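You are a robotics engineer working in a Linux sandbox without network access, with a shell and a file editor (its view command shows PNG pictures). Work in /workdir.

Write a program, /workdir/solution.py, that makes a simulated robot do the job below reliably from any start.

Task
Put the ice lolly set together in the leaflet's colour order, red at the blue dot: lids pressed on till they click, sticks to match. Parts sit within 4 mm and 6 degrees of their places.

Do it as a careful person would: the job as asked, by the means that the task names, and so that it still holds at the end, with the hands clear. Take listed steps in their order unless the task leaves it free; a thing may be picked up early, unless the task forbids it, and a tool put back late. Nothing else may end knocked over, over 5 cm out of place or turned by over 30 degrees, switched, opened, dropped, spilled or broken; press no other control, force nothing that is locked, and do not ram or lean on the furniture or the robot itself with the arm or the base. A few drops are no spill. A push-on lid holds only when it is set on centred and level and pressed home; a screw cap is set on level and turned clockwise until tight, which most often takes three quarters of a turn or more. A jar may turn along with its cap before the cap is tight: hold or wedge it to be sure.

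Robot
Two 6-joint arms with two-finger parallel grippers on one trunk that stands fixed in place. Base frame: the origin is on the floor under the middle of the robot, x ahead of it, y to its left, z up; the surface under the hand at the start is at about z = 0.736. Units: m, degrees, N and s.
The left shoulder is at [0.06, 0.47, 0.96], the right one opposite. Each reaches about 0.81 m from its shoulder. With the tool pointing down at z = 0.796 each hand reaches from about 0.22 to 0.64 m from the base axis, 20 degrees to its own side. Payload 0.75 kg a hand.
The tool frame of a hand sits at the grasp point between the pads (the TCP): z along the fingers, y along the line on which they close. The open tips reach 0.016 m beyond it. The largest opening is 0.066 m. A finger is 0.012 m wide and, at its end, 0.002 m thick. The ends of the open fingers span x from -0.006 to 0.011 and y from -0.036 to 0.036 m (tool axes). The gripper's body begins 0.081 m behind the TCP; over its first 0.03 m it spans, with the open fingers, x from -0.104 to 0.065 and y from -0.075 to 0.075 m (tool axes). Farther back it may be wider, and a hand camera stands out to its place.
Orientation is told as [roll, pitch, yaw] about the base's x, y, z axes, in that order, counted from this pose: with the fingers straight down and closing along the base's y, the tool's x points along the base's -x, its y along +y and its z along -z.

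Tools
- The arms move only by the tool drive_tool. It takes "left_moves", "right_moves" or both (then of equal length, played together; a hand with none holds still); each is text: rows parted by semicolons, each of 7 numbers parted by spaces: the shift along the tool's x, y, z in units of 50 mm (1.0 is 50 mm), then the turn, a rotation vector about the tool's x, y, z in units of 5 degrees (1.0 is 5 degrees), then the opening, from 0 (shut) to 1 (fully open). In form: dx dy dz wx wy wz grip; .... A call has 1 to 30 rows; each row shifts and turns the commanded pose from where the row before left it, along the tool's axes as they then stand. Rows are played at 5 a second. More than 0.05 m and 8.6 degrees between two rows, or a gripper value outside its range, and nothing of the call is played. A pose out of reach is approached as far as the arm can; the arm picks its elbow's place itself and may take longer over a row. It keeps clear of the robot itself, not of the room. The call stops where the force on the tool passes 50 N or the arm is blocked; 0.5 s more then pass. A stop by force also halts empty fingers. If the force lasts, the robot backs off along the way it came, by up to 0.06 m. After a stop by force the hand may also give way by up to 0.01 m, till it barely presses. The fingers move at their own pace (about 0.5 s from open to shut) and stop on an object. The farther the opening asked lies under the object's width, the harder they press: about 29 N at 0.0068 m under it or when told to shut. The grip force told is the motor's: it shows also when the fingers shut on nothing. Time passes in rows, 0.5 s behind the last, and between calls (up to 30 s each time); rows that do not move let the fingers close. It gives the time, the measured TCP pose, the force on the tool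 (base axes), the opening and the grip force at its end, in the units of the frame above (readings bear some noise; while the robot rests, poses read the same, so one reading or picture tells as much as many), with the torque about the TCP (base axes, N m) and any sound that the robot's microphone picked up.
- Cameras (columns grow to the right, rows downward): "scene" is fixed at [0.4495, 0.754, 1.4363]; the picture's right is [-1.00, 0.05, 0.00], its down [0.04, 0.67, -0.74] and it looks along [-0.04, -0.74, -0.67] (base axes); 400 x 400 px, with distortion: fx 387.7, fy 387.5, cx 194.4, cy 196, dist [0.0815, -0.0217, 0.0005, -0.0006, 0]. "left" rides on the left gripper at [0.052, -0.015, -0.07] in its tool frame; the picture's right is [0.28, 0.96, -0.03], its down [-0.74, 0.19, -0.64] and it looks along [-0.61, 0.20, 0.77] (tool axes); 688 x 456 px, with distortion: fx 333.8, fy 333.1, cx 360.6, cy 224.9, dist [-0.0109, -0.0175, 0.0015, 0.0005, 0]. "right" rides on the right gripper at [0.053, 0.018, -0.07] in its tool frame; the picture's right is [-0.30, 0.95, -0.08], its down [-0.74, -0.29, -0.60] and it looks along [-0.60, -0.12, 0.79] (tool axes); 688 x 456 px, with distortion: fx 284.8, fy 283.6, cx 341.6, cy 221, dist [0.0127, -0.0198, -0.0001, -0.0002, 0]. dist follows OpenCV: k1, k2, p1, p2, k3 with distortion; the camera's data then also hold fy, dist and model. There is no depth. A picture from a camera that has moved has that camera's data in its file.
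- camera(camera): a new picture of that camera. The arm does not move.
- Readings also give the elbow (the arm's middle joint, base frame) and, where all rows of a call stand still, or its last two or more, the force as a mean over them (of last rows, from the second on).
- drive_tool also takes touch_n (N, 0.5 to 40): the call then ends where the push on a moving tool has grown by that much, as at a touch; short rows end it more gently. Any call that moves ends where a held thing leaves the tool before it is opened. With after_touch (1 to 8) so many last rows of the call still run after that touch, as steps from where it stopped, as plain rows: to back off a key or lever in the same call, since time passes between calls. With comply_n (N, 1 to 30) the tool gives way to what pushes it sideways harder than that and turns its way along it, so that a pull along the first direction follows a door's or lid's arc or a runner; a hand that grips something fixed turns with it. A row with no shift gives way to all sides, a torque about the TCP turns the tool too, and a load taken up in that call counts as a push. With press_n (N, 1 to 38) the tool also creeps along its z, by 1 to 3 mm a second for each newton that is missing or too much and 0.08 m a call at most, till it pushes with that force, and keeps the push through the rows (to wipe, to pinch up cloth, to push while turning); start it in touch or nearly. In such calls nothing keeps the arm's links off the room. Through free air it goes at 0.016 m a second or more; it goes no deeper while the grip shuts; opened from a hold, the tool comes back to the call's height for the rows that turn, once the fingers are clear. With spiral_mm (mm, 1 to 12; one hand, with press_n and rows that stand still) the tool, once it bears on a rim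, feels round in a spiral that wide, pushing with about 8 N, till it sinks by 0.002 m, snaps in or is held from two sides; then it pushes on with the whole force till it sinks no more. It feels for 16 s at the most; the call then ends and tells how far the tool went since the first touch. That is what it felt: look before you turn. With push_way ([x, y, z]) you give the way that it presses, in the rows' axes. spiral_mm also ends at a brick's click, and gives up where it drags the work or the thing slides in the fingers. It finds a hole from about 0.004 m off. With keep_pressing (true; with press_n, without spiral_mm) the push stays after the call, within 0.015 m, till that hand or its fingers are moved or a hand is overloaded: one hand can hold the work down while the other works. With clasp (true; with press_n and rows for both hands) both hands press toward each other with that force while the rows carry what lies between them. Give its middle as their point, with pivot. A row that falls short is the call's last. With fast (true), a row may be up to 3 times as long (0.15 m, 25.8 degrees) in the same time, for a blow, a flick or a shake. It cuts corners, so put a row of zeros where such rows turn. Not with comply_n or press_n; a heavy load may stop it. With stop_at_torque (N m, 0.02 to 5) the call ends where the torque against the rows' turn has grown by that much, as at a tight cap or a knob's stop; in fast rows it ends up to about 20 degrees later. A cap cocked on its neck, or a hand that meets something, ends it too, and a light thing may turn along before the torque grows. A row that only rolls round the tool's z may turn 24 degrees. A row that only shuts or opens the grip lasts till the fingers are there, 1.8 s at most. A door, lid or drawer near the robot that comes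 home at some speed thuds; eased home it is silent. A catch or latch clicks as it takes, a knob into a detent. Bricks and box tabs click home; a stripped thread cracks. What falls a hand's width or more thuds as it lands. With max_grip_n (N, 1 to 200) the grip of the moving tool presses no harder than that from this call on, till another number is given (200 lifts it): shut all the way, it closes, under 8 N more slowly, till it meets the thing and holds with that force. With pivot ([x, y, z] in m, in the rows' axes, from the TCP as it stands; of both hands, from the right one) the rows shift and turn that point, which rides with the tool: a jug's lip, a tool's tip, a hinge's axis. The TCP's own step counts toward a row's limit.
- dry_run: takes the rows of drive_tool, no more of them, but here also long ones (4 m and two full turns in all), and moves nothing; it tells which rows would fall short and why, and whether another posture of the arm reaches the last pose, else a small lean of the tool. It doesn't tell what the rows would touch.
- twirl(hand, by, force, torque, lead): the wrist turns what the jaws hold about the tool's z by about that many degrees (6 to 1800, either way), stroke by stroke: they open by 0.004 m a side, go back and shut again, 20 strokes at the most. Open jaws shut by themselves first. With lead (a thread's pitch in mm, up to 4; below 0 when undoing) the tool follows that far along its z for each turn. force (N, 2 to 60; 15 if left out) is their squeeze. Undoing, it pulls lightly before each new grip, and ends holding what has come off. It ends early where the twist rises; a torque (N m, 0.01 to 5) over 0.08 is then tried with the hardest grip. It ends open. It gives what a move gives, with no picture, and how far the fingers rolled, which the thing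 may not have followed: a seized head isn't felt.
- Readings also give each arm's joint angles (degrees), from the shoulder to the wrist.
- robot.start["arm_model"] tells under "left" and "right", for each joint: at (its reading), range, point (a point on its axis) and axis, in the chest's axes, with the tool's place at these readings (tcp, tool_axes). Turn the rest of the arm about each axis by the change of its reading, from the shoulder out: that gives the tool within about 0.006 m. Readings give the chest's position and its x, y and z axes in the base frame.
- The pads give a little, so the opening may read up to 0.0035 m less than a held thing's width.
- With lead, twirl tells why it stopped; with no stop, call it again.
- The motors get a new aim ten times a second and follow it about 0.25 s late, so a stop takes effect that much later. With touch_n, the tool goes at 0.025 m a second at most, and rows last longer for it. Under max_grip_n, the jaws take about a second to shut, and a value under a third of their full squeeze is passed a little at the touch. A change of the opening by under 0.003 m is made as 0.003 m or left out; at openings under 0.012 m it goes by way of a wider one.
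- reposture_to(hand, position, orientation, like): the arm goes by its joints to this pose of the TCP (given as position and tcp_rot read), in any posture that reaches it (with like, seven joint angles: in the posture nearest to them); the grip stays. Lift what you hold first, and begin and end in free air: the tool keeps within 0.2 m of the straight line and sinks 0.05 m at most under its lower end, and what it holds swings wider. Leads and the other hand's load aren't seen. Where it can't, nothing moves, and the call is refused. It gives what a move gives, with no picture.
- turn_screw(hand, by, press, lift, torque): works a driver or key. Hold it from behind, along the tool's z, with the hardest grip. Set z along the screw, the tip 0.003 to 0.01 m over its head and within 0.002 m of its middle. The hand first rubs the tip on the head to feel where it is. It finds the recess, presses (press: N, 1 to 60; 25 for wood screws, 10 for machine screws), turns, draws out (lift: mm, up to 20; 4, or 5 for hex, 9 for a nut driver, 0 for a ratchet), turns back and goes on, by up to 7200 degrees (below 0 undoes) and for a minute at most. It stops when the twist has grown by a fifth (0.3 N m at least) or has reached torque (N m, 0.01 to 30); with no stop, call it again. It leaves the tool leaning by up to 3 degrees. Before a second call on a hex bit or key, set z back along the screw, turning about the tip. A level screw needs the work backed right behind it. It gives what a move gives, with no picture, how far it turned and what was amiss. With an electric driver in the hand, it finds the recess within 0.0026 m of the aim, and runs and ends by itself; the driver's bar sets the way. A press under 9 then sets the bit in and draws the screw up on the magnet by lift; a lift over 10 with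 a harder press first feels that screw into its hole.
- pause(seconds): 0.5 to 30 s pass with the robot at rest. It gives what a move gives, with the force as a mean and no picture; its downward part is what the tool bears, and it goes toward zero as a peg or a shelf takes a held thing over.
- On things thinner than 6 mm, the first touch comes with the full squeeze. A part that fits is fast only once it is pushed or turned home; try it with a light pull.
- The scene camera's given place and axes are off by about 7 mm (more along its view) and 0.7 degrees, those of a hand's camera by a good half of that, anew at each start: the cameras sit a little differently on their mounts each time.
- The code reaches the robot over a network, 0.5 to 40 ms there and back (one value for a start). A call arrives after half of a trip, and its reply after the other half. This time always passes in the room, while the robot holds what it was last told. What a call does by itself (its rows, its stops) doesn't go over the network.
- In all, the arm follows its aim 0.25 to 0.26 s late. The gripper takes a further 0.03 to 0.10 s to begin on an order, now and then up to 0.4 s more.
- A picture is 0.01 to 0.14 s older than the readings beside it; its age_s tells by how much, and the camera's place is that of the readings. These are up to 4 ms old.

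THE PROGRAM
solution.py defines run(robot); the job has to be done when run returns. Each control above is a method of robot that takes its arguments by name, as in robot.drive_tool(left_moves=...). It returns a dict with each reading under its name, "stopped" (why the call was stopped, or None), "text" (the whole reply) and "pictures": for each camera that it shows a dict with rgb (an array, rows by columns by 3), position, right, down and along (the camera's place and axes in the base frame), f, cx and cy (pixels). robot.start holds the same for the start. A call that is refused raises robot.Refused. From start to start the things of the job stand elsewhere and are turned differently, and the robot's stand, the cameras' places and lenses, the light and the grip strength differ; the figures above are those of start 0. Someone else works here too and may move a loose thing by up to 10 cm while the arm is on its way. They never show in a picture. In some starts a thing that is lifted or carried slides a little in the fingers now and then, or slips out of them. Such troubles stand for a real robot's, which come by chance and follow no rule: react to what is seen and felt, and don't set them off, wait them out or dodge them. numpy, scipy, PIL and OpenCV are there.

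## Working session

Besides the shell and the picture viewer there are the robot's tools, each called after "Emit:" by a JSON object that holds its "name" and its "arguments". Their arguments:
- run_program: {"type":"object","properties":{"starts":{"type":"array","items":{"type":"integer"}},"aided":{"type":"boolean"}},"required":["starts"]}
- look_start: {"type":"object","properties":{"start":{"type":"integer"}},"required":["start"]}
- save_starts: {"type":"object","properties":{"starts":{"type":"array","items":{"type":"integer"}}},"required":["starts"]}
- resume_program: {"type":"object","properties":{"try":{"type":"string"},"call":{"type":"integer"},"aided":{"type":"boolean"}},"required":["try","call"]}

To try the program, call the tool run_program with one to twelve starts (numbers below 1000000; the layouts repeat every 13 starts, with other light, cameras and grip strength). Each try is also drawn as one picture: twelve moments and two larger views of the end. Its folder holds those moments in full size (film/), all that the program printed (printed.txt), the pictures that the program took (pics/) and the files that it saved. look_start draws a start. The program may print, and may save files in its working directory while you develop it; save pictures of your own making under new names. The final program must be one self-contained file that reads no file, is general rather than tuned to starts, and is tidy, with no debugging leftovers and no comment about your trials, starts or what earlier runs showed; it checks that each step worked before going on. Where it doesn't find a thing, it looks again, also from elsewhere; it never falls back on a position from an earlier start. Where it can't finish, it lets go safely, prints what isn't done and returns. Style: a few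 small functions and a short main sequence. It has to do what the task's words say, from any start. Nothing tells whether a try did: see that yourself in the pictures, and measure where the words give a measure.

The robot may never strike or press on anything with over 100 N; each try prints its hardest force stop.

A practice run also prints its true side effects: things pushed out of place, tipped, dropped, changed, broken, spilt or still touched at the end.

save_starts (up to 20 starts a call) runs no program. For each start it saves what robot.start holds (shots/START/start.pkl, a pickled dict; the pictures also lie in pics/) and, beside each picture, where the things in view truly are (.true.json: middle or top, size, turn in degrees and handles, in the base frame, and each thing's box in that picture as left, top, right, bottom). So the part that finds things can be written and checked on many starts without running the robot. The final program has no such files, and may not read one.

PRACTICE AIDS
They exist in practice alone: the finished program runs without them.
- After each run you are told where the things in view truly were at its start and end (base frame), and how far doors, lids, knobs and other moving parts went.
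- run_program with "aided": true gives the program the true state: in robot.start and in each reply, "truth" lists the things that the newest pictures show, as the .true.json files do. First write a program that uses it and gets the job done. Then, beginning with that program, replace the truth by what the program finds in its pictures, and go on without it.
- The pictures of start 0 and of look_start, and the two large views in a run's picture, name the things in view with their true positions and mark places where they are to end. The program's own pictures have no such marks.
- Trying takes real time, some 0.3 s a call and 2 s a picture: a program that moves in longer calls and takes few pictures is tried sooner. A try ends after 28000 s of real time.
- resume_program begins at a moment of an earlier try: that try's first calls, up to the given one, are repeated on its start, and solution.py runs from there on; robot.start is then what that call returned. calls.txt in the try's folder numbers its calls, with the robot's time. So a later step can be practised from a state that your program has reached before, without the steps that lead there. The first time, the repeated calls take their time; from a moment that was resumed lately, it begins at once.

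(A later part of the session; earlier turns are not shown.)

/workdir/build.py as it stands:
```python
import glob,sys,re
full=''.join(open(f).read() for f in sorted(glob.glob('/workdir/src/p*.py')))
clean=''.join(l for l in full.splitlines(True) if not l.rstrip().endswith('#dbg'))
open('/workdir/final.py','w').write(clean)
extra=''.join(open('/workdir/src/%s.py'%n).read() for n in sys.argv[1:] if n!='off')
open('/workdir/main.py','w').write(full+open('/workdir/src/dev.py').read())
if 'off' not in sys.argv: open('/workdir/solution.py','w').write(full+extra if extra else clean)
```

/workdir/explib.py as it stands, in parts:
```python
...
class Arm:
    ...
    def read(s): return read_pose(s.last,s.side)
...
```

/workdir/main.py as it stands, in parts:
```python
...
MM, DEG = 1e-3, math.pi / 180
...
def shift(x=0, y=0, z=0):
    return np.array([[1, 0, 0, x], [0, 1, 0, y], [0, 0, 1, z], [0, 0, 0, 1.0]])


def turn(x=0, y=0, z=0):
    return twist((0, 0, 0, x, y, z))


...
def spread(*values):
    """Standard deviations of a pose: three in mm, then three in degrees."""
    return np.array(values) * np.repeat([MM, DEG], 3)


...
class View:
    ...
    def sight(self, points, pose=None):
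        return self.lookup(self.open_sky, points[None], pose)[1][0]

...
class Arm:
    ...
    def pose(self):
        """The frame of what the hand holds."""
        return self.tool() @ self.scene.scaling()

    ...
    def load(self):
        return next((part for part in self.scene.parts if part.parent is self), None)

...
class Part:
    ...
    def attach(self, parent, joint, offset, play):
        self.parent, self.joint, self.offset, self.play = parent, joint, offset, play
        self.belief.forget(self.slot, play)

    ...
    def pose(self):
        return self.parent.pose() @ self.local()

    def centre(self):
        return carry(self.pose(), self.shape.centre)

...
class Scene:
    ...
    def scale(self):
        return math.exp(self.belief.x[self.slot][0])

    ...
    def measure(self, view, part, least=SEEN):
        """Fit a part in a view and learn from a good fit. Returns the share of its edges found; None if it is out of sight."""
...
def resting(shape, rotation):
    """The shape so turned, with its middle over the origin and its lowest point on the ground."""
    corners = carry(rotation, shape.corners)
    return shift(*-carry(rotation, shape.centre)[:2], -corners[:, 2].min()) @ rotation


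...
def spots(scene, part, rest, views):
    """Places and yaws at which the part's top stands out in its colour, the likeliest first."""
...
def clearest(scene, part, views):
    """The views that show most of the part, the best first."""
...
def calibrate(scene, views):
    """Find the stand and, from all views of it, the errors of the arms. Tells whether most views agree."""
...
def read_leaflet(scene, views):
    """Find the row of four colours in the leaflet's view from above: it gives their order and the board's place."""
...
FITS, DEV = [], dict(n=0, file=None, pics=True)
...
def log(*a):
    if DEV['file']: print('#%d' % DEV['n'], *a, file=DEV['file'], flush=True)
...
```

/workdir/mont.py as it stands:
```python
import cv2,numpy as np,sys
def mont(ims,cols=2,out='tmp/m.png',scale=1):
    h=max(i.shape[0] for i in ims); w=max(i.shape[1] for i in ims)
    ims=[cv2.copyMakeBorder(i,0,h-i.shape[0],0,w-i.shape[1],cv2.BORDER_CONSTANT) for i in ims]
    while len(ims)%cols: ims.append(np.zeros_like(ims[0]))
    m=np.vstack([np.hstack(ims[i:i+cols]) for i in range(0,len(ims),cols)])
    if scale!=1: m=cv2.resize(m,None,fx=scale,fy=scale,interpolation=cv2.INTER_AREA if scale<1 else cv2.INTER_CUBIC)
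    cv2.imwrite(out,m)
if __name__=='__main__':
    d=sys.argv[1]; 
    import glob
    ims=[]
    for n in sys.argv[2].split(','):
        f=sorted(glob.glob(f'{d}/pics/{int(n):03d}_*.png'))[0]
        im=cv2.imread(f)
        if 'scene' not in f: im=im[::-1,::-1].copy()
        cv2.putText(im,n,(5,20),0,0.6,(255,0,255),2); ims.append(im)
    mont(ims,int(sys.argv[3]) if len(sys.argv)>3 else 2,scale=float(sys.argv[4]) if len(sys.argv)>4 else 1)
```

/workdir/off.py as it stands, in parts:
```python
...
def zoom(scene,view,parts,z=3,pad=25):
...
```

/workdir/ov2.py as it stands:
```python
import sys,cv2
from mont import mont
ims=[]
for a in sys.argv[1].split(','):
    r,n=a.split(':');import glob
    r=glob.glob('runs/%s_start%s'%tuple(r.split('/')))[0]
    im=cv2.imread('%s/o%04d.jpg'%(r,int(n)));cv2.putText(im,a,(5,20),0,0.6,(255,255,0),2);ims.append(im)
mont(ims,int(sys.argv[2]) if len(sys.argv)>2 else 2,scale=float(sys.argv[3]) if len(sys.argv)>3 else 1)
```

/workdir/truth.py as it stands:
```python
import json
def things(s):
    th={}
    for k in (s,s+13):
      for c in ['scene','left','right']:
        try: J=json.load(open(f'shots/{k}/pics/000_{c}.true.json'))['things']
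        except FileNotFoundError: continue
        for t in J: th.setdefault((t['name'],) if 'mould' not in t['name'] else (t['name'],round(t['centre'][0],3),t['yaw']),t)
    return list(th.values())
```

```bash
cd /workdir && cat > rd.py <<'E'
import sys,pickle,numpy as np
np.set_printoptions(suppress=True,precision=1)
L=pickle.load(open('runs/%s/log.pkl'%sys.argv[1],'rb'))['log']
for i in range(int(sys.argv[2])-1,int(sys.argv[3])):
    n,k,r=L[i]
    if n=='drive_tool':
        s=[x for x in k if x.endswith('moves')][0][:-6]
        print(i+1,s[0],k[s+'_moves'].count(';')+1,np.array(r[s+'_position'])*1000,r[s+'_tcp_rot'],r[s+'_force'],r[s+'_width'],r[s+'_finger_force'],k[s+'_moves'].split()[-1])
E
python3 rd.py 017_start119 376 402; python3 rd.py 017_start128 539 575; python3 ov2.py 017/119:380,017/119:381,017/119:391,017/119:392,017/128:540,017/128:541 2
```

```text
376 r 1 [489.1 101.6 856.5] [-4.4, -52.8, 30.7] [-0.5, -0.5, 1.7] 0.0357 33.7 0.00000
379 r 1 [488.5 101.4 854.3] [-4.5, -52.6, 30.9] [1.7, 1.7, 1.0] 0.0357 32.7 0.00000
382 r 2 [487.8 100.4 852.4] [-4.3, -52.4, 30.6] [0.0, 1.2, 1.1] 0.0357 33.0 0.00000
383 r 2 [488.7 100.2 850.9] [-3.6, -52.4, 30.1] [1.8, 2.6, 9.3] 0.0357 33.2 0.00000
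384 r 2 [488.8  99.9 850.9] [-3.3, -52.1, 29.7] [1.6, -1.4, 12.9] 0.0355 32.9 0.00000
385 r 2 [488.9  99.9 850.7] [-2.8, -52.1, 29.2] [3.6, 5.3, 17.5] 0.0355 33.3 0.00000
386 r 2 [488.8  99.7 850.4] [-2.8, -52.0, 29.1] [2.4, 1.0, 22.9] 0.0355 32.8 0.00000
387 r 2 [489.   99.4 849.6] [-2.5, -51.8, 28.8] [3.2, 3.1, 27.8] 0.0355 32.4 0.00000
388 r 3 [488.6  99.7 849.9] [-3.3, -52.2, 29.5] [2.5, 3.8, 4.5] 0.0355 32.5 0.00000
389 r 3 [488.2  98.9 849.4] [-3.7, -51.9, 29.8] [-0.6, -1.2, 1.5] 0.0445 0.0 0.67424
390 r 6 [457.   82.9 874.5] [-4.0, -51.8, 30.3] [3.0, 7.2, -2.5] 0.0445 0.0 0.67424
393 l 3 [527.5 178.  937.6] [6.2, 50.6, 82.0] [-5.5, 1.5, 0.2] 0.0347 0.0 0.52576
394 l 5 [526.5 178.8 953.7] [7.9, 50.5, 82.8] [0.2, -0.5, -2.5] 0.0347 0.1 0.52576
395 l 5 [524.5 179.3 970. ] [9.5, 50.3, 83.5] [0.5, -0.2, -2.2] 0.0347 0.0 0.52576
396 l 4 [523.9 179.7 987.6] [10.9, 50.2, 84.1] [0.2, 0.0, -1.9] 0.0347 0.2 0.52576
397 l 5 [ 522.9  180.8 1004.2] [11.6, 49.8, 84.0] [-0.6, -0.6, -2.2] 0.0347 0.2 0.52576
398 r 3 [456.1  82.3 874.2] [-4.1, -51.8, 30.4] [3.7, 7.2, -2.0] 0.0445 0.0 0.67424
399 r 5 [456.5  81.1 893.4] [-4.5, -51.9, 30.7] [1.5, 0.8, -2.5] 0.0445 0.1 0.67424
400 r 4 [456.7  81.2 912.7] [-4.5, -51.9, 30.7] [0.6, 1.1, -1.8] 0.0445 0.1 0.67424
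401 r 4 [456.6  80.7 930.7] [-4.6, -51.9, 30.8] [0.7, 0.5, -2.7] 0.0445 0.1 0.67424
402 r 4 [457.5  80.5 948.9] [-5.0, -52.0, 31.1] [0.2, 1.8, -2.7] 0.0445 0.0 0.67424
539 l 1 [365.2 143.5 861.7] [0.8, -4.2, -26.2] [-0.4, 0.2, 0.8] 0.0362 29.3 0.00000
542 l 2 [363.5 145.1 860.2] [1.0, -3.8, -26.2] [2.2, -2.9, 2.7] 0.0362 28.7 0.00000
543 l 2 [362.6 144.9 859.3] [0.8, -3.9, -25.9] [3.0, -3.1, 5.4] 0.0362 29.2 0.00000
544 l 2 [362.5 144.9 859. ] [0.8, -3.8, -26.0] [1.5, -1.5, 7.5] 0.0362 29.4 0.00000
545 l 2 [362.4 145.  858.8] [0.8, -3.8, -26.1] [3.4, -3.6, 13.5] 0.0362 29.0 0.00000
546 l 2 [362.4 145.2 858.6] [0.8, -3.7, -26.0] [2.4, -1.4, 18.1] 0.0362 29.2 0.00000
547 l 2 [362.1 145.6 857.6] [0.7, -3.7, -26.1] [4.8, -6.2, 22.0] 0.0362 29.2 0.00000
548 l 2 [361.6 146.1 856.5] [0.8, -3.5, -26.1] [5.3, -5.4, 21.0] 0.0358 29.1 0.00000
549 l 2 [352.2 157.  834.7] [2.2, 0.0, -26.1] [1.2, -1.7, 10.2] 0.0304 28.8 0.00000
550 l 2 [357.5 151.9 846.7] [1.6, -1.8, -26.1] [0.1, -1.1, -2.6] 0.0304 29.2 0.00000
551 l 3 [358.  151.1 848.9] [1.5, -2.2, -26.1] [1.8, -2.4, -1.7] 0.0394 0.1 0.59697
552 l 5 [355.9 153.8 870. ] [1.7, -1.7, -26.2] [0.4, -1.4, -1.9] 0.0394 0.1 0.59697
553 l 3 [355.8 153.8 870.4] [1.7, -1.7, -26.3] [1.5, -0.2, -0.2] 0.036 29.0 0.16667
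554 l 1 [364.4 145.1 875.4] [1.8, -1.6, -25.9] [-2.9, 3.1, 1.0] 0.036 29.0 0.16667
555 l 1 [365.6 144.1 875.4] [1.8, -1.5, -25.9] [-1.5, 2.3, 0.6] 0.036 28.5 0.16667
556 l 1 [367.5 141.8 877.3] [1.8, -1.7, -25.9] [-1.9, 3.5, 0.6] 0.036 28.7 0.16667
557 l 1 [367.9 140.3 874.6] [1.9, -1.5, -26.0] [-5.0, 4.4, 12.4] 0.0358 28.8 0.16667
558 l 2 [367.2 140.4 874.6] [2.0, -1.3, -25.9] [0.6, -0.6, 6.0] 0.0358 29.6 0.16667
559 l 2 [367.4 140.4 874.5] [1.9, -1.3, -25.9] [1.3, -1.7, 8.6] 0.0358 29.3 0.16667
560 l 2 [367.3 140.5 874.4] [1.9, -1.3, -25.9] [-1.0, 0.4, 13.0] 0.0358 28.8 0.16667
561 l 2 [367.4 140.4 874.3] [1.9, -1.3, -25.9] [2.2, -2.1, 19.4] 0.0358 28.8 0.16667
562 l 2 [367.1 140.8 874.1] [1.9, -1.2, -25.9] [-0.8, -0.6, 21.9] 0.0358 28.9 0.16667
563 l 2 [366.8 140.7 874.1] [1.8, -1.2, -25.9] [-0.8, 0.2, 24.3] 0.0358 29.0 0.16667
564 l 2 [366.6 140.9 873.8] [1.9, -1.1, -25.7] [1.8, -3.4, 30.0] 0.0358 29.1 0.16667
565 l 2 [363.7 143.4 862.1] [2.1, 0.0, -25.7] [2.9, -2.8, 21.1] 0.0362 29.1 0.16667
566 l 2 [363.9 143.9 864.6] [2.4, 0.4, -25.9] [-1.2, 0.5, -2.4] 0.0358 28.7 0.16667
567 l 4 [363.9 143.6 878.5] [2.5, 0.6, -25.9] [0.2, -0.3, -2.9] 0.0358 28.8 0.16667
568 l 6 [364.1 141.2 922.9] [2.6, 0.8, -25.8] [0.4, -1.2, -2.6] 0.0358 29.1 0.16667
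571 l 3 [364.1 141.2 923. ] [2.6, 0.8, -25.8] [0.7, -0.4, -2.6] 0.0358 28.5 0.16667
572 l 4 [363.1 141.7 942.8] [2.6, 0.8, -25.9] [0.2, -0.3, -2.7] 0.0358 29.3 0.16667
573 l 4 [362.7 142.  962.9] [2.6, 0.8, -25.8] [0.3, -0.6, -2.6] 0.0358 29.4 0.16667
574 l 4 [361.9 143.2 983. ] [2.6, 0.8, -25.8] [0.0, 0.8, -2.4] 0.0358 28.9 0.16667
575 l 4 [ 361.3  143.8 1001.3] [2.7, 1.0, -25.6] [1.1, -1.3, -2.1] 0.0358 29.6 0.16667
```

View /workdir/tmp/m.png

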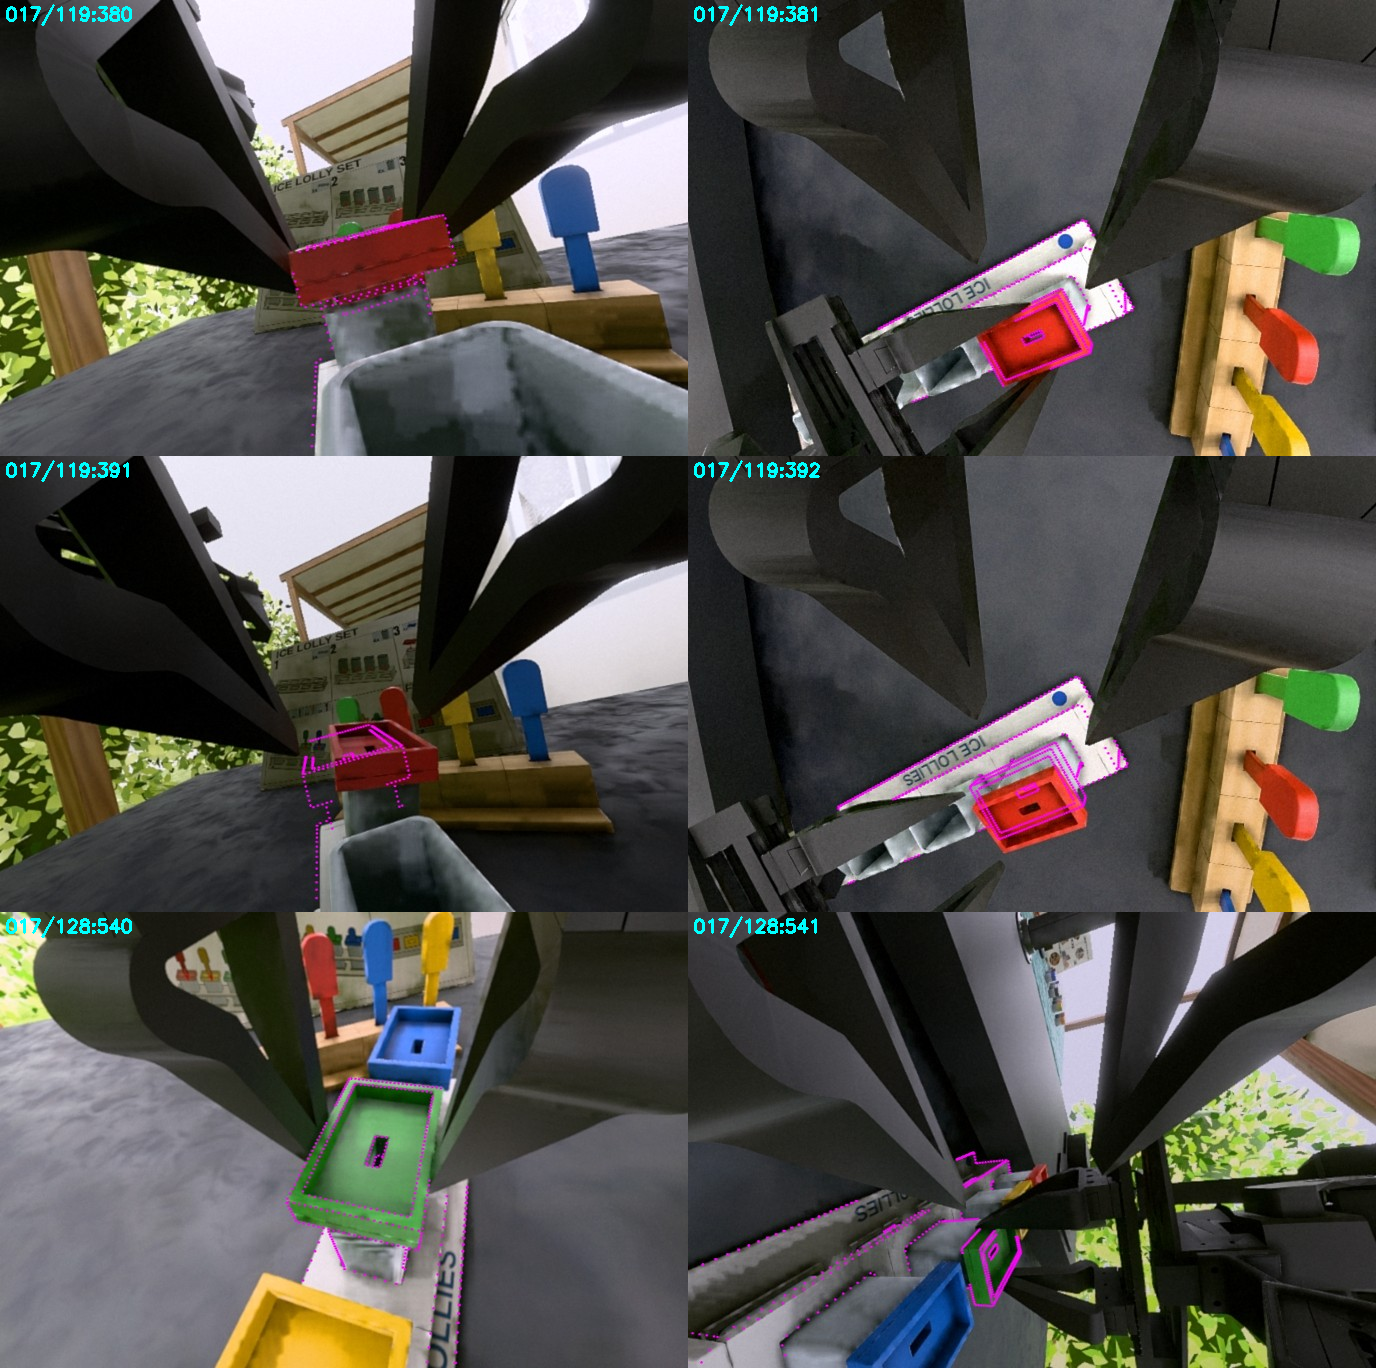

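```bash
cd /workdir && cat > st1.py <<'E'
import glob,re
for f in sorted(glob.glob('runs/01[5-9]*/log.txt')+glob.glob('runs/0[2-9]*/log.txt')):
    L=open(f).read().split('\n');mv='';pk=[];z=[];F=[];snap=0
    for l in L:
        if 'MOVE' in l: mv=l;pk=[];z=[];F=[];snap=0
        if 'PECK' in l: pk.append(l.split()[-1])
        if 'snap' in l: snap=1
        if ' press ' in l:
            z.append(float(l.split(',')[-1][:-1])*1000);F.append(float(l.split(']')[0].split(',')[-1]))
        if 'CHECKP' in l and 'lid' in mv.split()[3:4] and pk:
            print(f[5:17],' '.join(mv.split()[2:5:2]),snap,' '.join(pk),'|',' '.join('%.1f'%(a-z[0]) for a in z[1:]),'|',max(F or [0]));mv=''
E
python3 st1.py
```

```text
015_start0/l red rs+52 1 2.8] | -0.5 -0.9 -1.8 | 19.5
015_start0/l yellow le+12 1 1.4] | 0.0 -0.6 -1.3 -1.8 -2.5 | 19.9
015_start0/l blue rs+28 1 1.2] | -0.2 -0.5 -0.7 -2.0 | 19.8
015_start0/l green rs+4 1 -0.3] | -1.1 -1.6 -2.1 -2.8 | 16.5
016_start105 blue rs+20 1 -4.0 | -0.3 -0.3 -1.0 -1.3 -1.3 -1.9 | 24.9
016_start105 red rs-4 1 -1.4 -2.6 | -0.2 -0.3 -0.5 -0.6 -0.8 -1.5 | 25.9
016_start105 green rs-4 1 -3.5 | -0.5 -0.7 -1.1 -1.4 -2.0 | 26.3
016_start105 yellow rs-4 1 -1.6 -1.6 -0.6 -4.4 | -0.3 -0.4 -1.7 -2.0 -2.2 | 23.6
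016_start107 red rs+4 1 -2.6 | -0.5 -0.6 -0.7 -0.8 -1.0 -2.1 | 23.9
016_start107 yellow rs+4 1 -3.4 | -0.4 -0.5 -0.8 -2.0 | 17.4
016_start107 green rs+4 1 -3.9 | -0.4 -0.7 -1.0 -2.0 | 18.0
016_start107 blue rs+4 1 -0.1 -3.1 | -0.3 -0.8 -1.1 -1.8 | 20.8
016_start109 yellow re+36 1 -1.8 -2.9 | -0.8 -1.4 -1.7 -2.4 | 17.4
016_start109 blue rs+12 1 -3.0 | -0.8 -1.2 -2.3 | 15.7
016_start109 red rs+4 1 -4.3 | -0.5 -0.9 -1.6 -2.4 | 18.5
016_start109 green rs-4 1 2.4 2.2 2.2 2.1 1.8 1.7 1.9 2.0 1.8 0.5 0.7 0.5 |  | 0
016_start110 yellow re+36 1 -2.7 | -1.6 -1.8 -2.4 | 13.4
016_start110 blue rs+4 1 -2.6 | -0.9 -1.3 -1.4 -2.9 | 18.6
016_start110 red rs+52 1 -3.9 | -0.1 -0.5 -1.6 | 17.9
016_start110 green rs+4 1 -3.1 | -0.3 -1.3 -1.7 -2.7 | 19.9
017_start117 red rs+52 1 -0.4 -0.6 -1.1 -3.5 | -0.4 -0.8 -2.0 | 14.8
017_start117 yellow le+4 1 -1.9 -3.6 | -0.9 -1.5 -2.6 | 11.5
017_start117 blue rs+28 1 -4.0 | -0.1 -0.7 -1.8 | 17.6
017_start117 green rs+12 1 -3.7 | -0.7 | 8.9
017_start119 red rs+52 1 -1.0 -3.6 | -1.5 -1.5 -1.7 -2.0 -2.8 | 27.8
017_start119 blue rs+4 1 -4.7 | -0.2 -0.5 -0.8 -1.0 -2.2 | 27.4
017_start119 green rs+4 1 -0.7 -2.1 -2.5 | -0.7 -1.5 -1.7 -2.1 -2.3 -3.0 | 26.9
017_start119 yellow ls+4 1 -3.9 | -1.3 -1.4 -1.6 -1.7 -1.8 -1.8 -2.6 | 30.6
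017_start121 yellow rs+28 1 -2.5 | -0.9 -1.7 | 9.7
017_start121 blue rs+4 1 -2.1 -2.7 | -1.4 -1.8 | 7.5
017_start122 yellow re+36 1 -0.1 -0.4 -4.1 | -0.4 -0.6 -0.9 -1.1 -1.9 | 23.3
017_start122 blue rs+12 1 0.0 -3.4 | -0.3 -0.5 -0.8 -1.1 -2.2 | 23.1
017_start122 red rs+4 1 -0.5 -2.1 -4.7 | -0.4 -0.3 -0.8 -1.2 -1.5 -2.6 | 28.9
017_start122 green rs-4 1 -4.1 | -0.3 -0.7 -0.9 -1.2 -2.5 | 29.2
017_start124 red re+44 1 -0.6 -3.7 | -0.4 -0.6 -0.8 -1.8 | 21.3
017_start124 green le+20 1 -0.2 -0.4 -0.3 -0.5 -4.5 | -0.2 -0.3 -0.5 -0.5 -1.4 | 26.2
017_start124 yellow ls-4 1 -3.7 | -0.2 -0.6 -0.7 -2.0 | 21.4
017_start124 blue ls+12 1 -1.1 -1.1 -4.3 | -0.4 -0.6 -0.6 -0.7 -1.8 | 27.7
017_start125 yellow re+36 1 -2.3 -3.5 | -1.2 -1.3 -1.5 -1.9 -2.0 -2.9 | 25.1
017_start125 red re+20 1 2.6 -4.0 | 0.0 -1.3 -1.4 -1.5 -2.3 | 29.2
017_start125 blue rs+12 1 -4.1 | -0.7 -1.1 -1.2 -2.3 | 21.5
017_start125 green rs+28 1 -0.9 -1.4 -4.7 | 0.1 0.1 -0.8 -1.0 -2.0 | 29.5
017_start126 yellow rs+20 1 -2.3 -2.4 -0.6 -0.4 -0.8 -0.8 -0.7 -0.6 -0.7 -4.0 | -1.7 -2.9 | 10.8
017_start126 red rs+4 1 -0.1 -3.0 | -1.7 -2.9 | 13.0
017_start126 green rs+36 1 -3.5 | -0.6 -0.6 -1.7 | 16.8
017_start126 blue ls-4 1 -3.5 | -1.4 -2.6 | 8.3
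017_start127 yellow rs+20 1 -3.1 | -0.6 -0.9 -1.2 -1.6 -2.6 | 22.5
017_start127 green rs+28 1 -3.6 | -0.3 -0.7 -1.0 -1.3 -2.1 | 25.1
017_start127 red rs+12 1 -2.5 -2.6 | -1.3 -2.2 -2.6 -2.7 -2.8 -4.1 | 25.6
017_start127 blue rs-4 1 -3.3 | -0.6 -1.0 -1.6 -1.7 -1.9 -3.3 | 23.7
017_start128 blue re+36 1 -1.9 -4.4 | -0.2 -0.4 -0.6 -0.8 -5.6 | 23.7
017_start128 yellow re+36 1 -4.4 | -0.2 -0.7 -0.9 -1.2 -2.1 | 26.2
017_start128 red ls+12 1 -3.7 | -0.2 -0.9 -1.0 -1.2 -1.4 -1.9 -2.0 8.1 8.0 7.8 7.6 7.5 7.2 6.6 | 25.2
017_start128 green ls+4 0 -0.5 -1.3 -1.3 -0.7 -2.5 | -0.9 -1.2 -1.4 -1.6 -2.6 -3.7 -25.5 14.4 14.3 14.2 14.1 13.9 13.9 13.6 1.9 | 30.0
017_start128 green ls-4 1 -1.0 -1.1 0.3 -4.2 | -0.1 -1.0 -1.2 -1.3 -3.6 -8.2 | 22.8
```

```bash
cd /workdir && cat > t17.py <<'E'
from off import *
run,upto,col=sys.argv[1],int(sys.argv[2]),sys.argv[3]
scene,views=load(run,upto);print(calibrate(scene,views),read_leaflet(scene,views))
n=int(run.split('start')[-1]);t=[x for x in things(n%13) if x['name']==col+' lid'][0];print(t['centre'],t['yaw'])
p=scene.lids[col]
print([(s*scene.scale()*1000,round(y/DEG)) for s,y in spots(scene,p,resting(p.shape,np.eye(4)),views)])
ims=[]
p.attach(scene,shift(*np.array(t['centre'][:2])/scene.scale()),turn(z=t['yaw']*DEG),spread(5,5,.25,.1,.1,7))
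for v in clearest(scene,p,views)[:8]:
    q=scene.measure(v,p);print(v.n,q,FITS[-1][2] and FITS[-1][2].quality,FITS[-1][3],norm(v.pose[:3,3]-p.centre()));ims.append(zoom(scene,v,[p],4,15))
mont(ims,4)
E
python3 t17.py 017_start121 57 green
```

```text
True TrueTraceback (most recent call last):
  File "/workdir/t17.py", line 4, in <module>
    n=int(run.split('start')[-1]);t=[x for x in things(n%13) if x['name']==col+' lid'][0];print(t['centre'],t['yaw'])
                                    ~~~~~~~~~~~~~~~~~~~~~~~~~~~~~~~~~~~~~~~~~~~~~~~~~~^^^
IndexError: list index out of range
```

View /workdir/tmp/m.png

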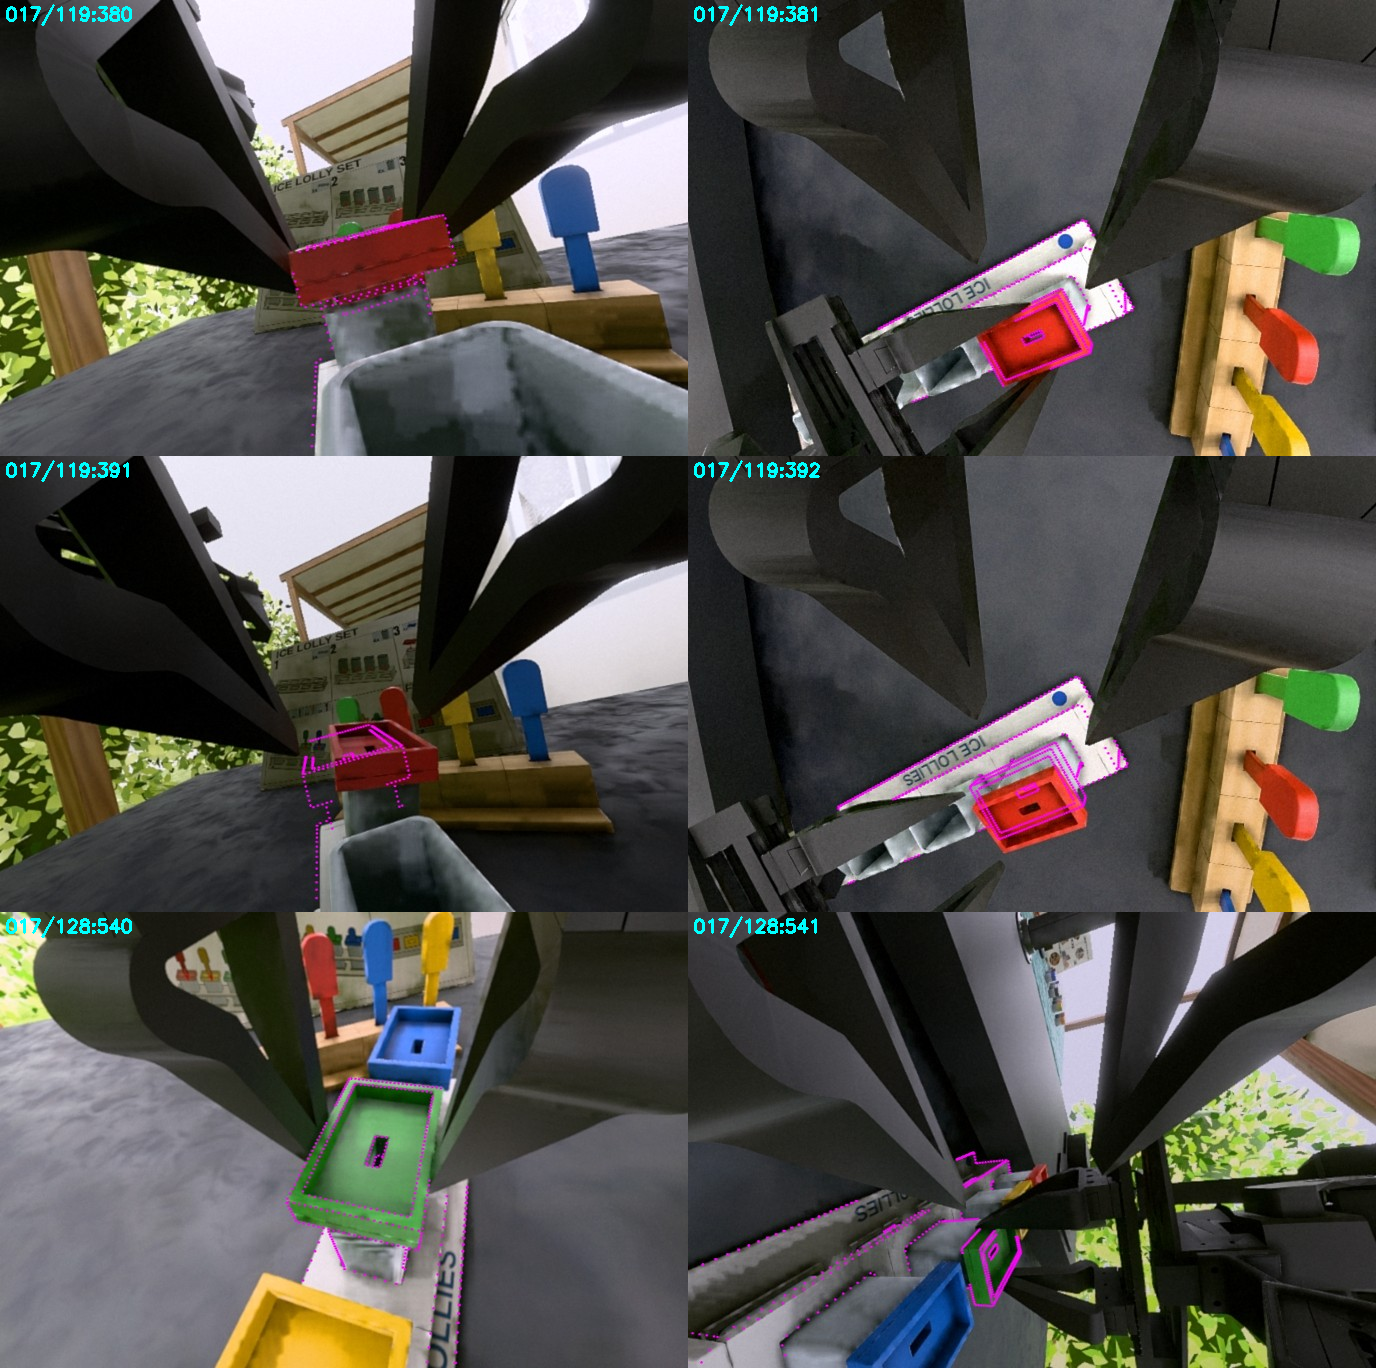

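```bash
cd /workdir && cat > t17.py <<'E'
from off import *
run,upto,col=sys.argv[1],int(sys.argv[2]),sys.argv[3]
scene,views=load(run,upto);print(calibrate(scene,views),read_leaflet(scene,views))
p=scene.lids[col]
sp=spots(scene,p,resting(p.shape,np.eye(4)),views)
print([(s*scene.scale()*1000,round(y/DEG)) for s,y in sp])
ims=[]
s,y=sp[0] if len(sys.argv)<5 else (np.array(eval(sys.argv[4]))[:2]/scene.scale(),eval(sys.argv[4])[2]*DEG)
p.attach(scene,shift(*s),turn(z=y),spread(5,5,.25,.1,.1,7))
print([(v.n,round(v.sight(p.centre()[None])[0],2)) for v in views])
for v in clearest(scene,p,views)[:8]:
    q=scene.measure(v,p);print(v.n,q,FITS[-1][2] and FITS[-1][2].quality,FITS[-1][3],norm(v.pose[:3,3]-p.centre()));ims.append(zoom(scene,v,[p],5,15))
mont(ims,4)
E
python3 t17.py 017_start121 57 green && cp tmp/m.png tmp/a.png; python3 t17.py 017_start125 57 green && python3 -c "
from mont import *
mont([cv2.imread('tmp/a.png'),cv2.imread('tmp/m.png')],1)"
```

```text
True True
[(array([ 575.00, -297.50]), 45), (array([ 575.00, -297.50]), 30), (array([ 575.00, -297.50]), 15), (array([615.00, 152.50]), 15), (array([615.00, 152.50]), 0), (array([615.00, 152.50]), 30), (array([600.00, 207.50]), 90), (array([600.00, 207.50]), 75), (array([600.00, 207.50]), 105)]
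[(4, np.float64(0.0)), (6, np.float64(0.22)), (9, np.float64(0.0)), (12, np.float64(0.24)), (15, np.float64(0.0)), (17, np.float64(0.0)), (20, np.float64(0.0)), (22, np.float64(0.0)), (25, np.float64(0.0)), (27, np.float64(0.0)), (29, np.float64(0.0)), (33, np.float64(0.33)), (36, np.float64(0.0)), (38, np.float64(0.0)), (41, np.float64(0.0)), (43, np.float64(1.0)), (45, np.float64(1.0)), (48, np.float64(0.59)), (50, np.float64(1.0)), (52, np.float64(0.53)), (54, np.float64(0.45)), (57, np.float64(0.0))]
45 0.5261955722586593 0.5261955722586593 0.7730988736649568 0.33296277474599706
43 0.9169960474308301 0.9169960474308301 3.3325275037563507 0.38362596461404985
48 0.34271649614975264 0.34271649614975264 2.2686934541759376 0.4563917007758016
52 0.7054364867931026 0.7054364867931026 2.744093842978129 0.47226548392154644
54 0.457426138529098 0.457426138529098 0.7363846652474212 0.49966571882463284
12 0.9698458299657619 0.9698458299657619 1.8455090445550864 0.6122385737196411
6 0.8311816186501235 0.8311816186501235 3.1626868810332254 0.634382359561795
50 0.9760200269808172 0.9760200269808172 0.747830455278953 0.32934468106439035
True True
[(array([ 565.00, -190.00]), 30), (array([ 565.00, -190.00]), 15), (array([ 565.00, -190.00]), 45), (array([637.50, 102.50]), 150), (array([637.50, 102.50]), 135), (array([637.50, 102.50]), 165), (array([667.50,  87.50]), 165), (array([667.50,  87.50]), 150), (array([667.50,  87.50]), 0), (array([635.00, 125.00]), 45), (array([635.00, 125.00]), 60), (array([635.00, 125.00]), 30), (array([740.00, 647.50]), 90), (array([740.00, 647.50]), 105), (array([740.00, 647.50]), 75)]
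[(4, np.float64(0.46)), (7, np.float64(0.0)), (10, np.float64(0.42)), (13, np.float64(0.0)), (16, np.float64(0.0)), (18, np.float64(0.62)), (22, np.float64(0.0)), (24, np.float64(0.0)), (26, np.float64(0.0)), (28, np.float64(0.28)), (30, np.float64(0.0)), (34, np.float64(0.0)), (37, np.float64(0.0)), (39, np.float64(0.0)), (41, np.float64(1.0)), (43, np.float64(0.0)), (46, np.float64(0.35)), (48, np.float64(0.88)), (51, np.float64(0.36)), (53, np.float64(0.0)), (55, np.float64(0.53)), (57, np.float64(0.0))]
41 0.4830410233468428 0.4830410233468428 2.2994481425987923 0.3584899869526755
55 0.4748918707024242 0.4748918707024242 2.0438967757434265 0.4698286996445032
4 0.9441517386722865 0.9441517386722865 10.49282235022102 0.5021564997501818
10 0.9405520169851379 0.9405520169851379 4.180081632026564 0.5178620612035143
51 0.528134393138768 0.528134393138768 3.68301999104683 0.5348047693875934
46 0.9550040065935925 0.9550040065935925 3.069809737890236 0.5419892988126163
28 0.8567556328398516 0.8567556328398516 1.3647279893138644 0.5908280008975628
18 0.9837662337662337 0.9837662337662337 2.487039475986272 0.44866850530477986
```

View /workdir/tmp/m.png

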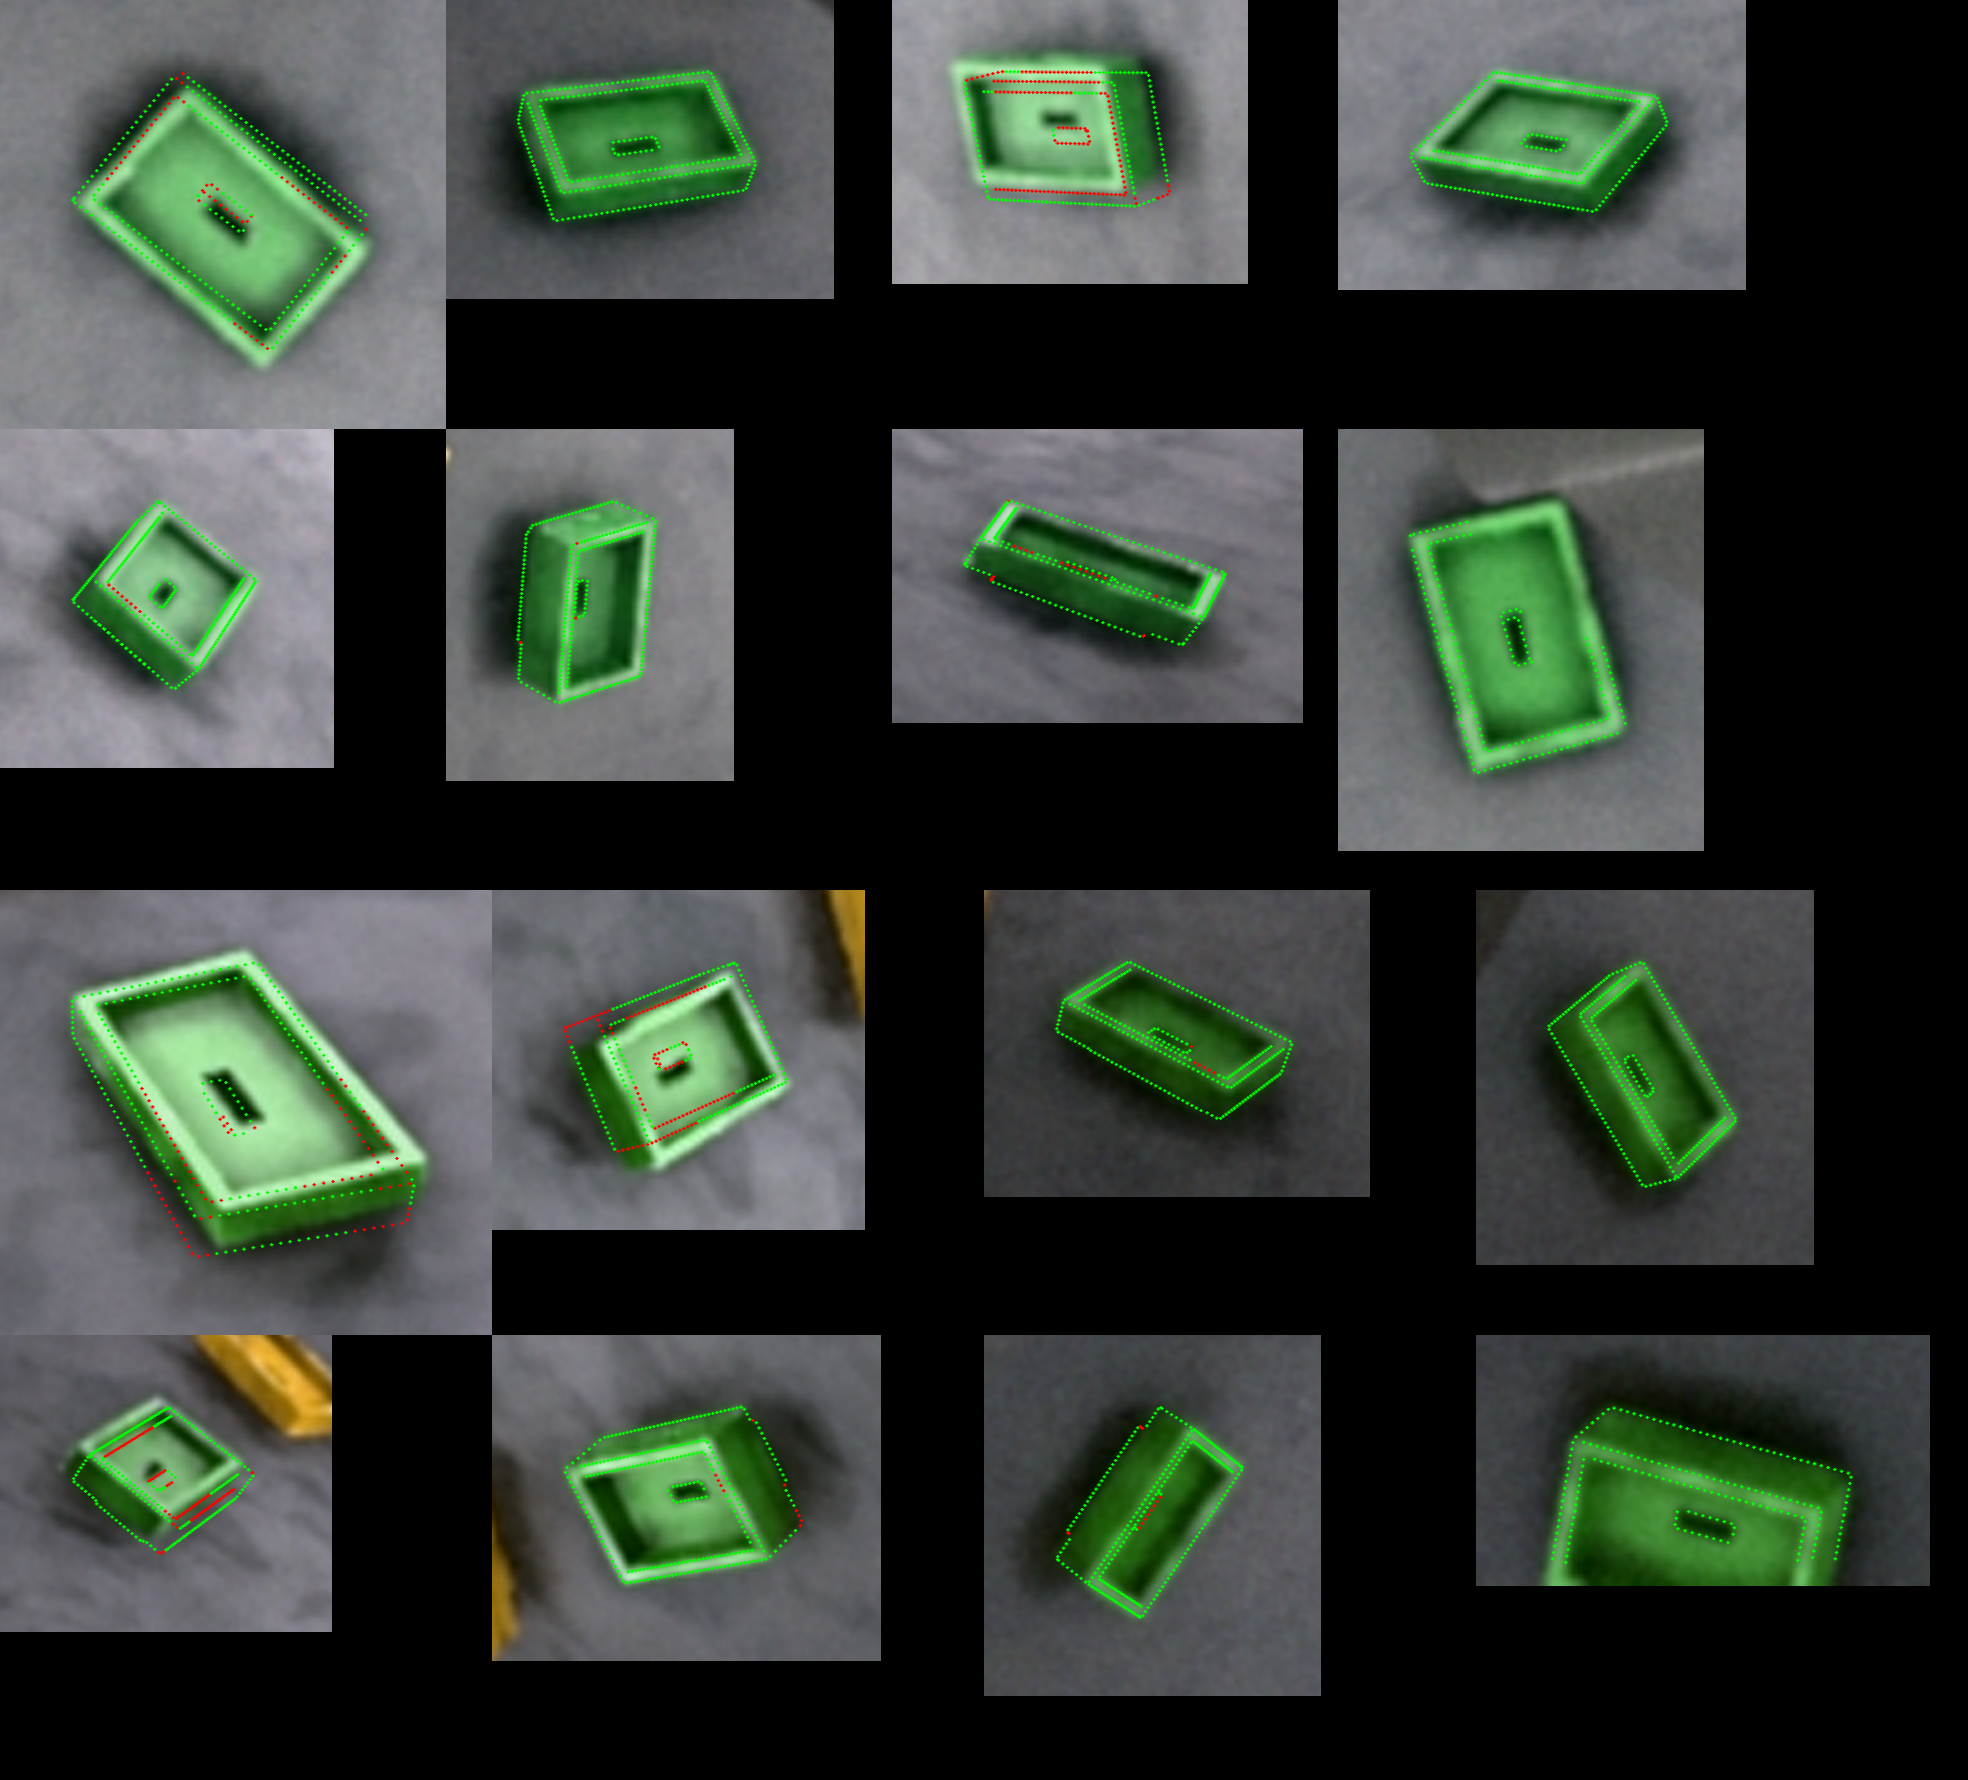

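```bash
cd /workdir
ls runs/017_start129/pics | head; cat runs/017_start129/pics/001*.json; cat fake.py | head -40; /usr/bin/time -v python3 t17.py 017_start121 57 green 2>&1 | grep Maxim; cat /sys/fs/cgroup/memory.events /sys/fs/cgroup/memory.max 2>/dev/null; dmesg 2>/dev/null | tail -3
```

```text
000_left.json
000_left.png
000_right.json
000_right.png
000_scene.json
000_scene.png
005_left.json
005_left.png
009_left.json
009_left.png
import pickle,numpy as np
from kin import *
class Refused(Exception): pass
class Fake:
    "ideal arms, start pictures only"
    Refused=Refused
    def __init__(s,n): s.start=pickle.load(open(f'shots/{n}/start.pkl','rb')); s.r=dict(s.start); s.T={k:read_pose(s.start,k) for k in SH}; s.rows=0
    def drive_tool(s,**kw):
        for side in SH:
            for row in kw.get(side+'_moves','').split(';'):
                if not row: continue
                v=np.array(row.split(),float); s.rows+=1
                assert np.linalg.norm(v[:3])<=1 and np.linalg.norm(v[3:6])*5<8.6,v
                s.T[side]=s.T[side]@expo(np.r_[v[:3]*.05,v[3:6]*5*D]); s.r[side+'_width']=v[6]*.066
            s.r[side+'_position']=s.T[side][:3,3];s.r[side+'_tcp_rot']=rpy(s.T[side][:3,:3])
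        return dict(s.r,stopped=None,text='')
    def camera(s,camera): return dict(pictures=s.start['pictures'],text='',stopped=None)cat: 'runs/017_start129/pics/001*.json': No such file or directory
```

Emit:
{"name": "save_starts", "arguments": {"starts": [129]}}

```text
shots/129: start.pkl, pics/000_scene.true.json, pics/000_right.true.json, pics/000_left.true.json
```

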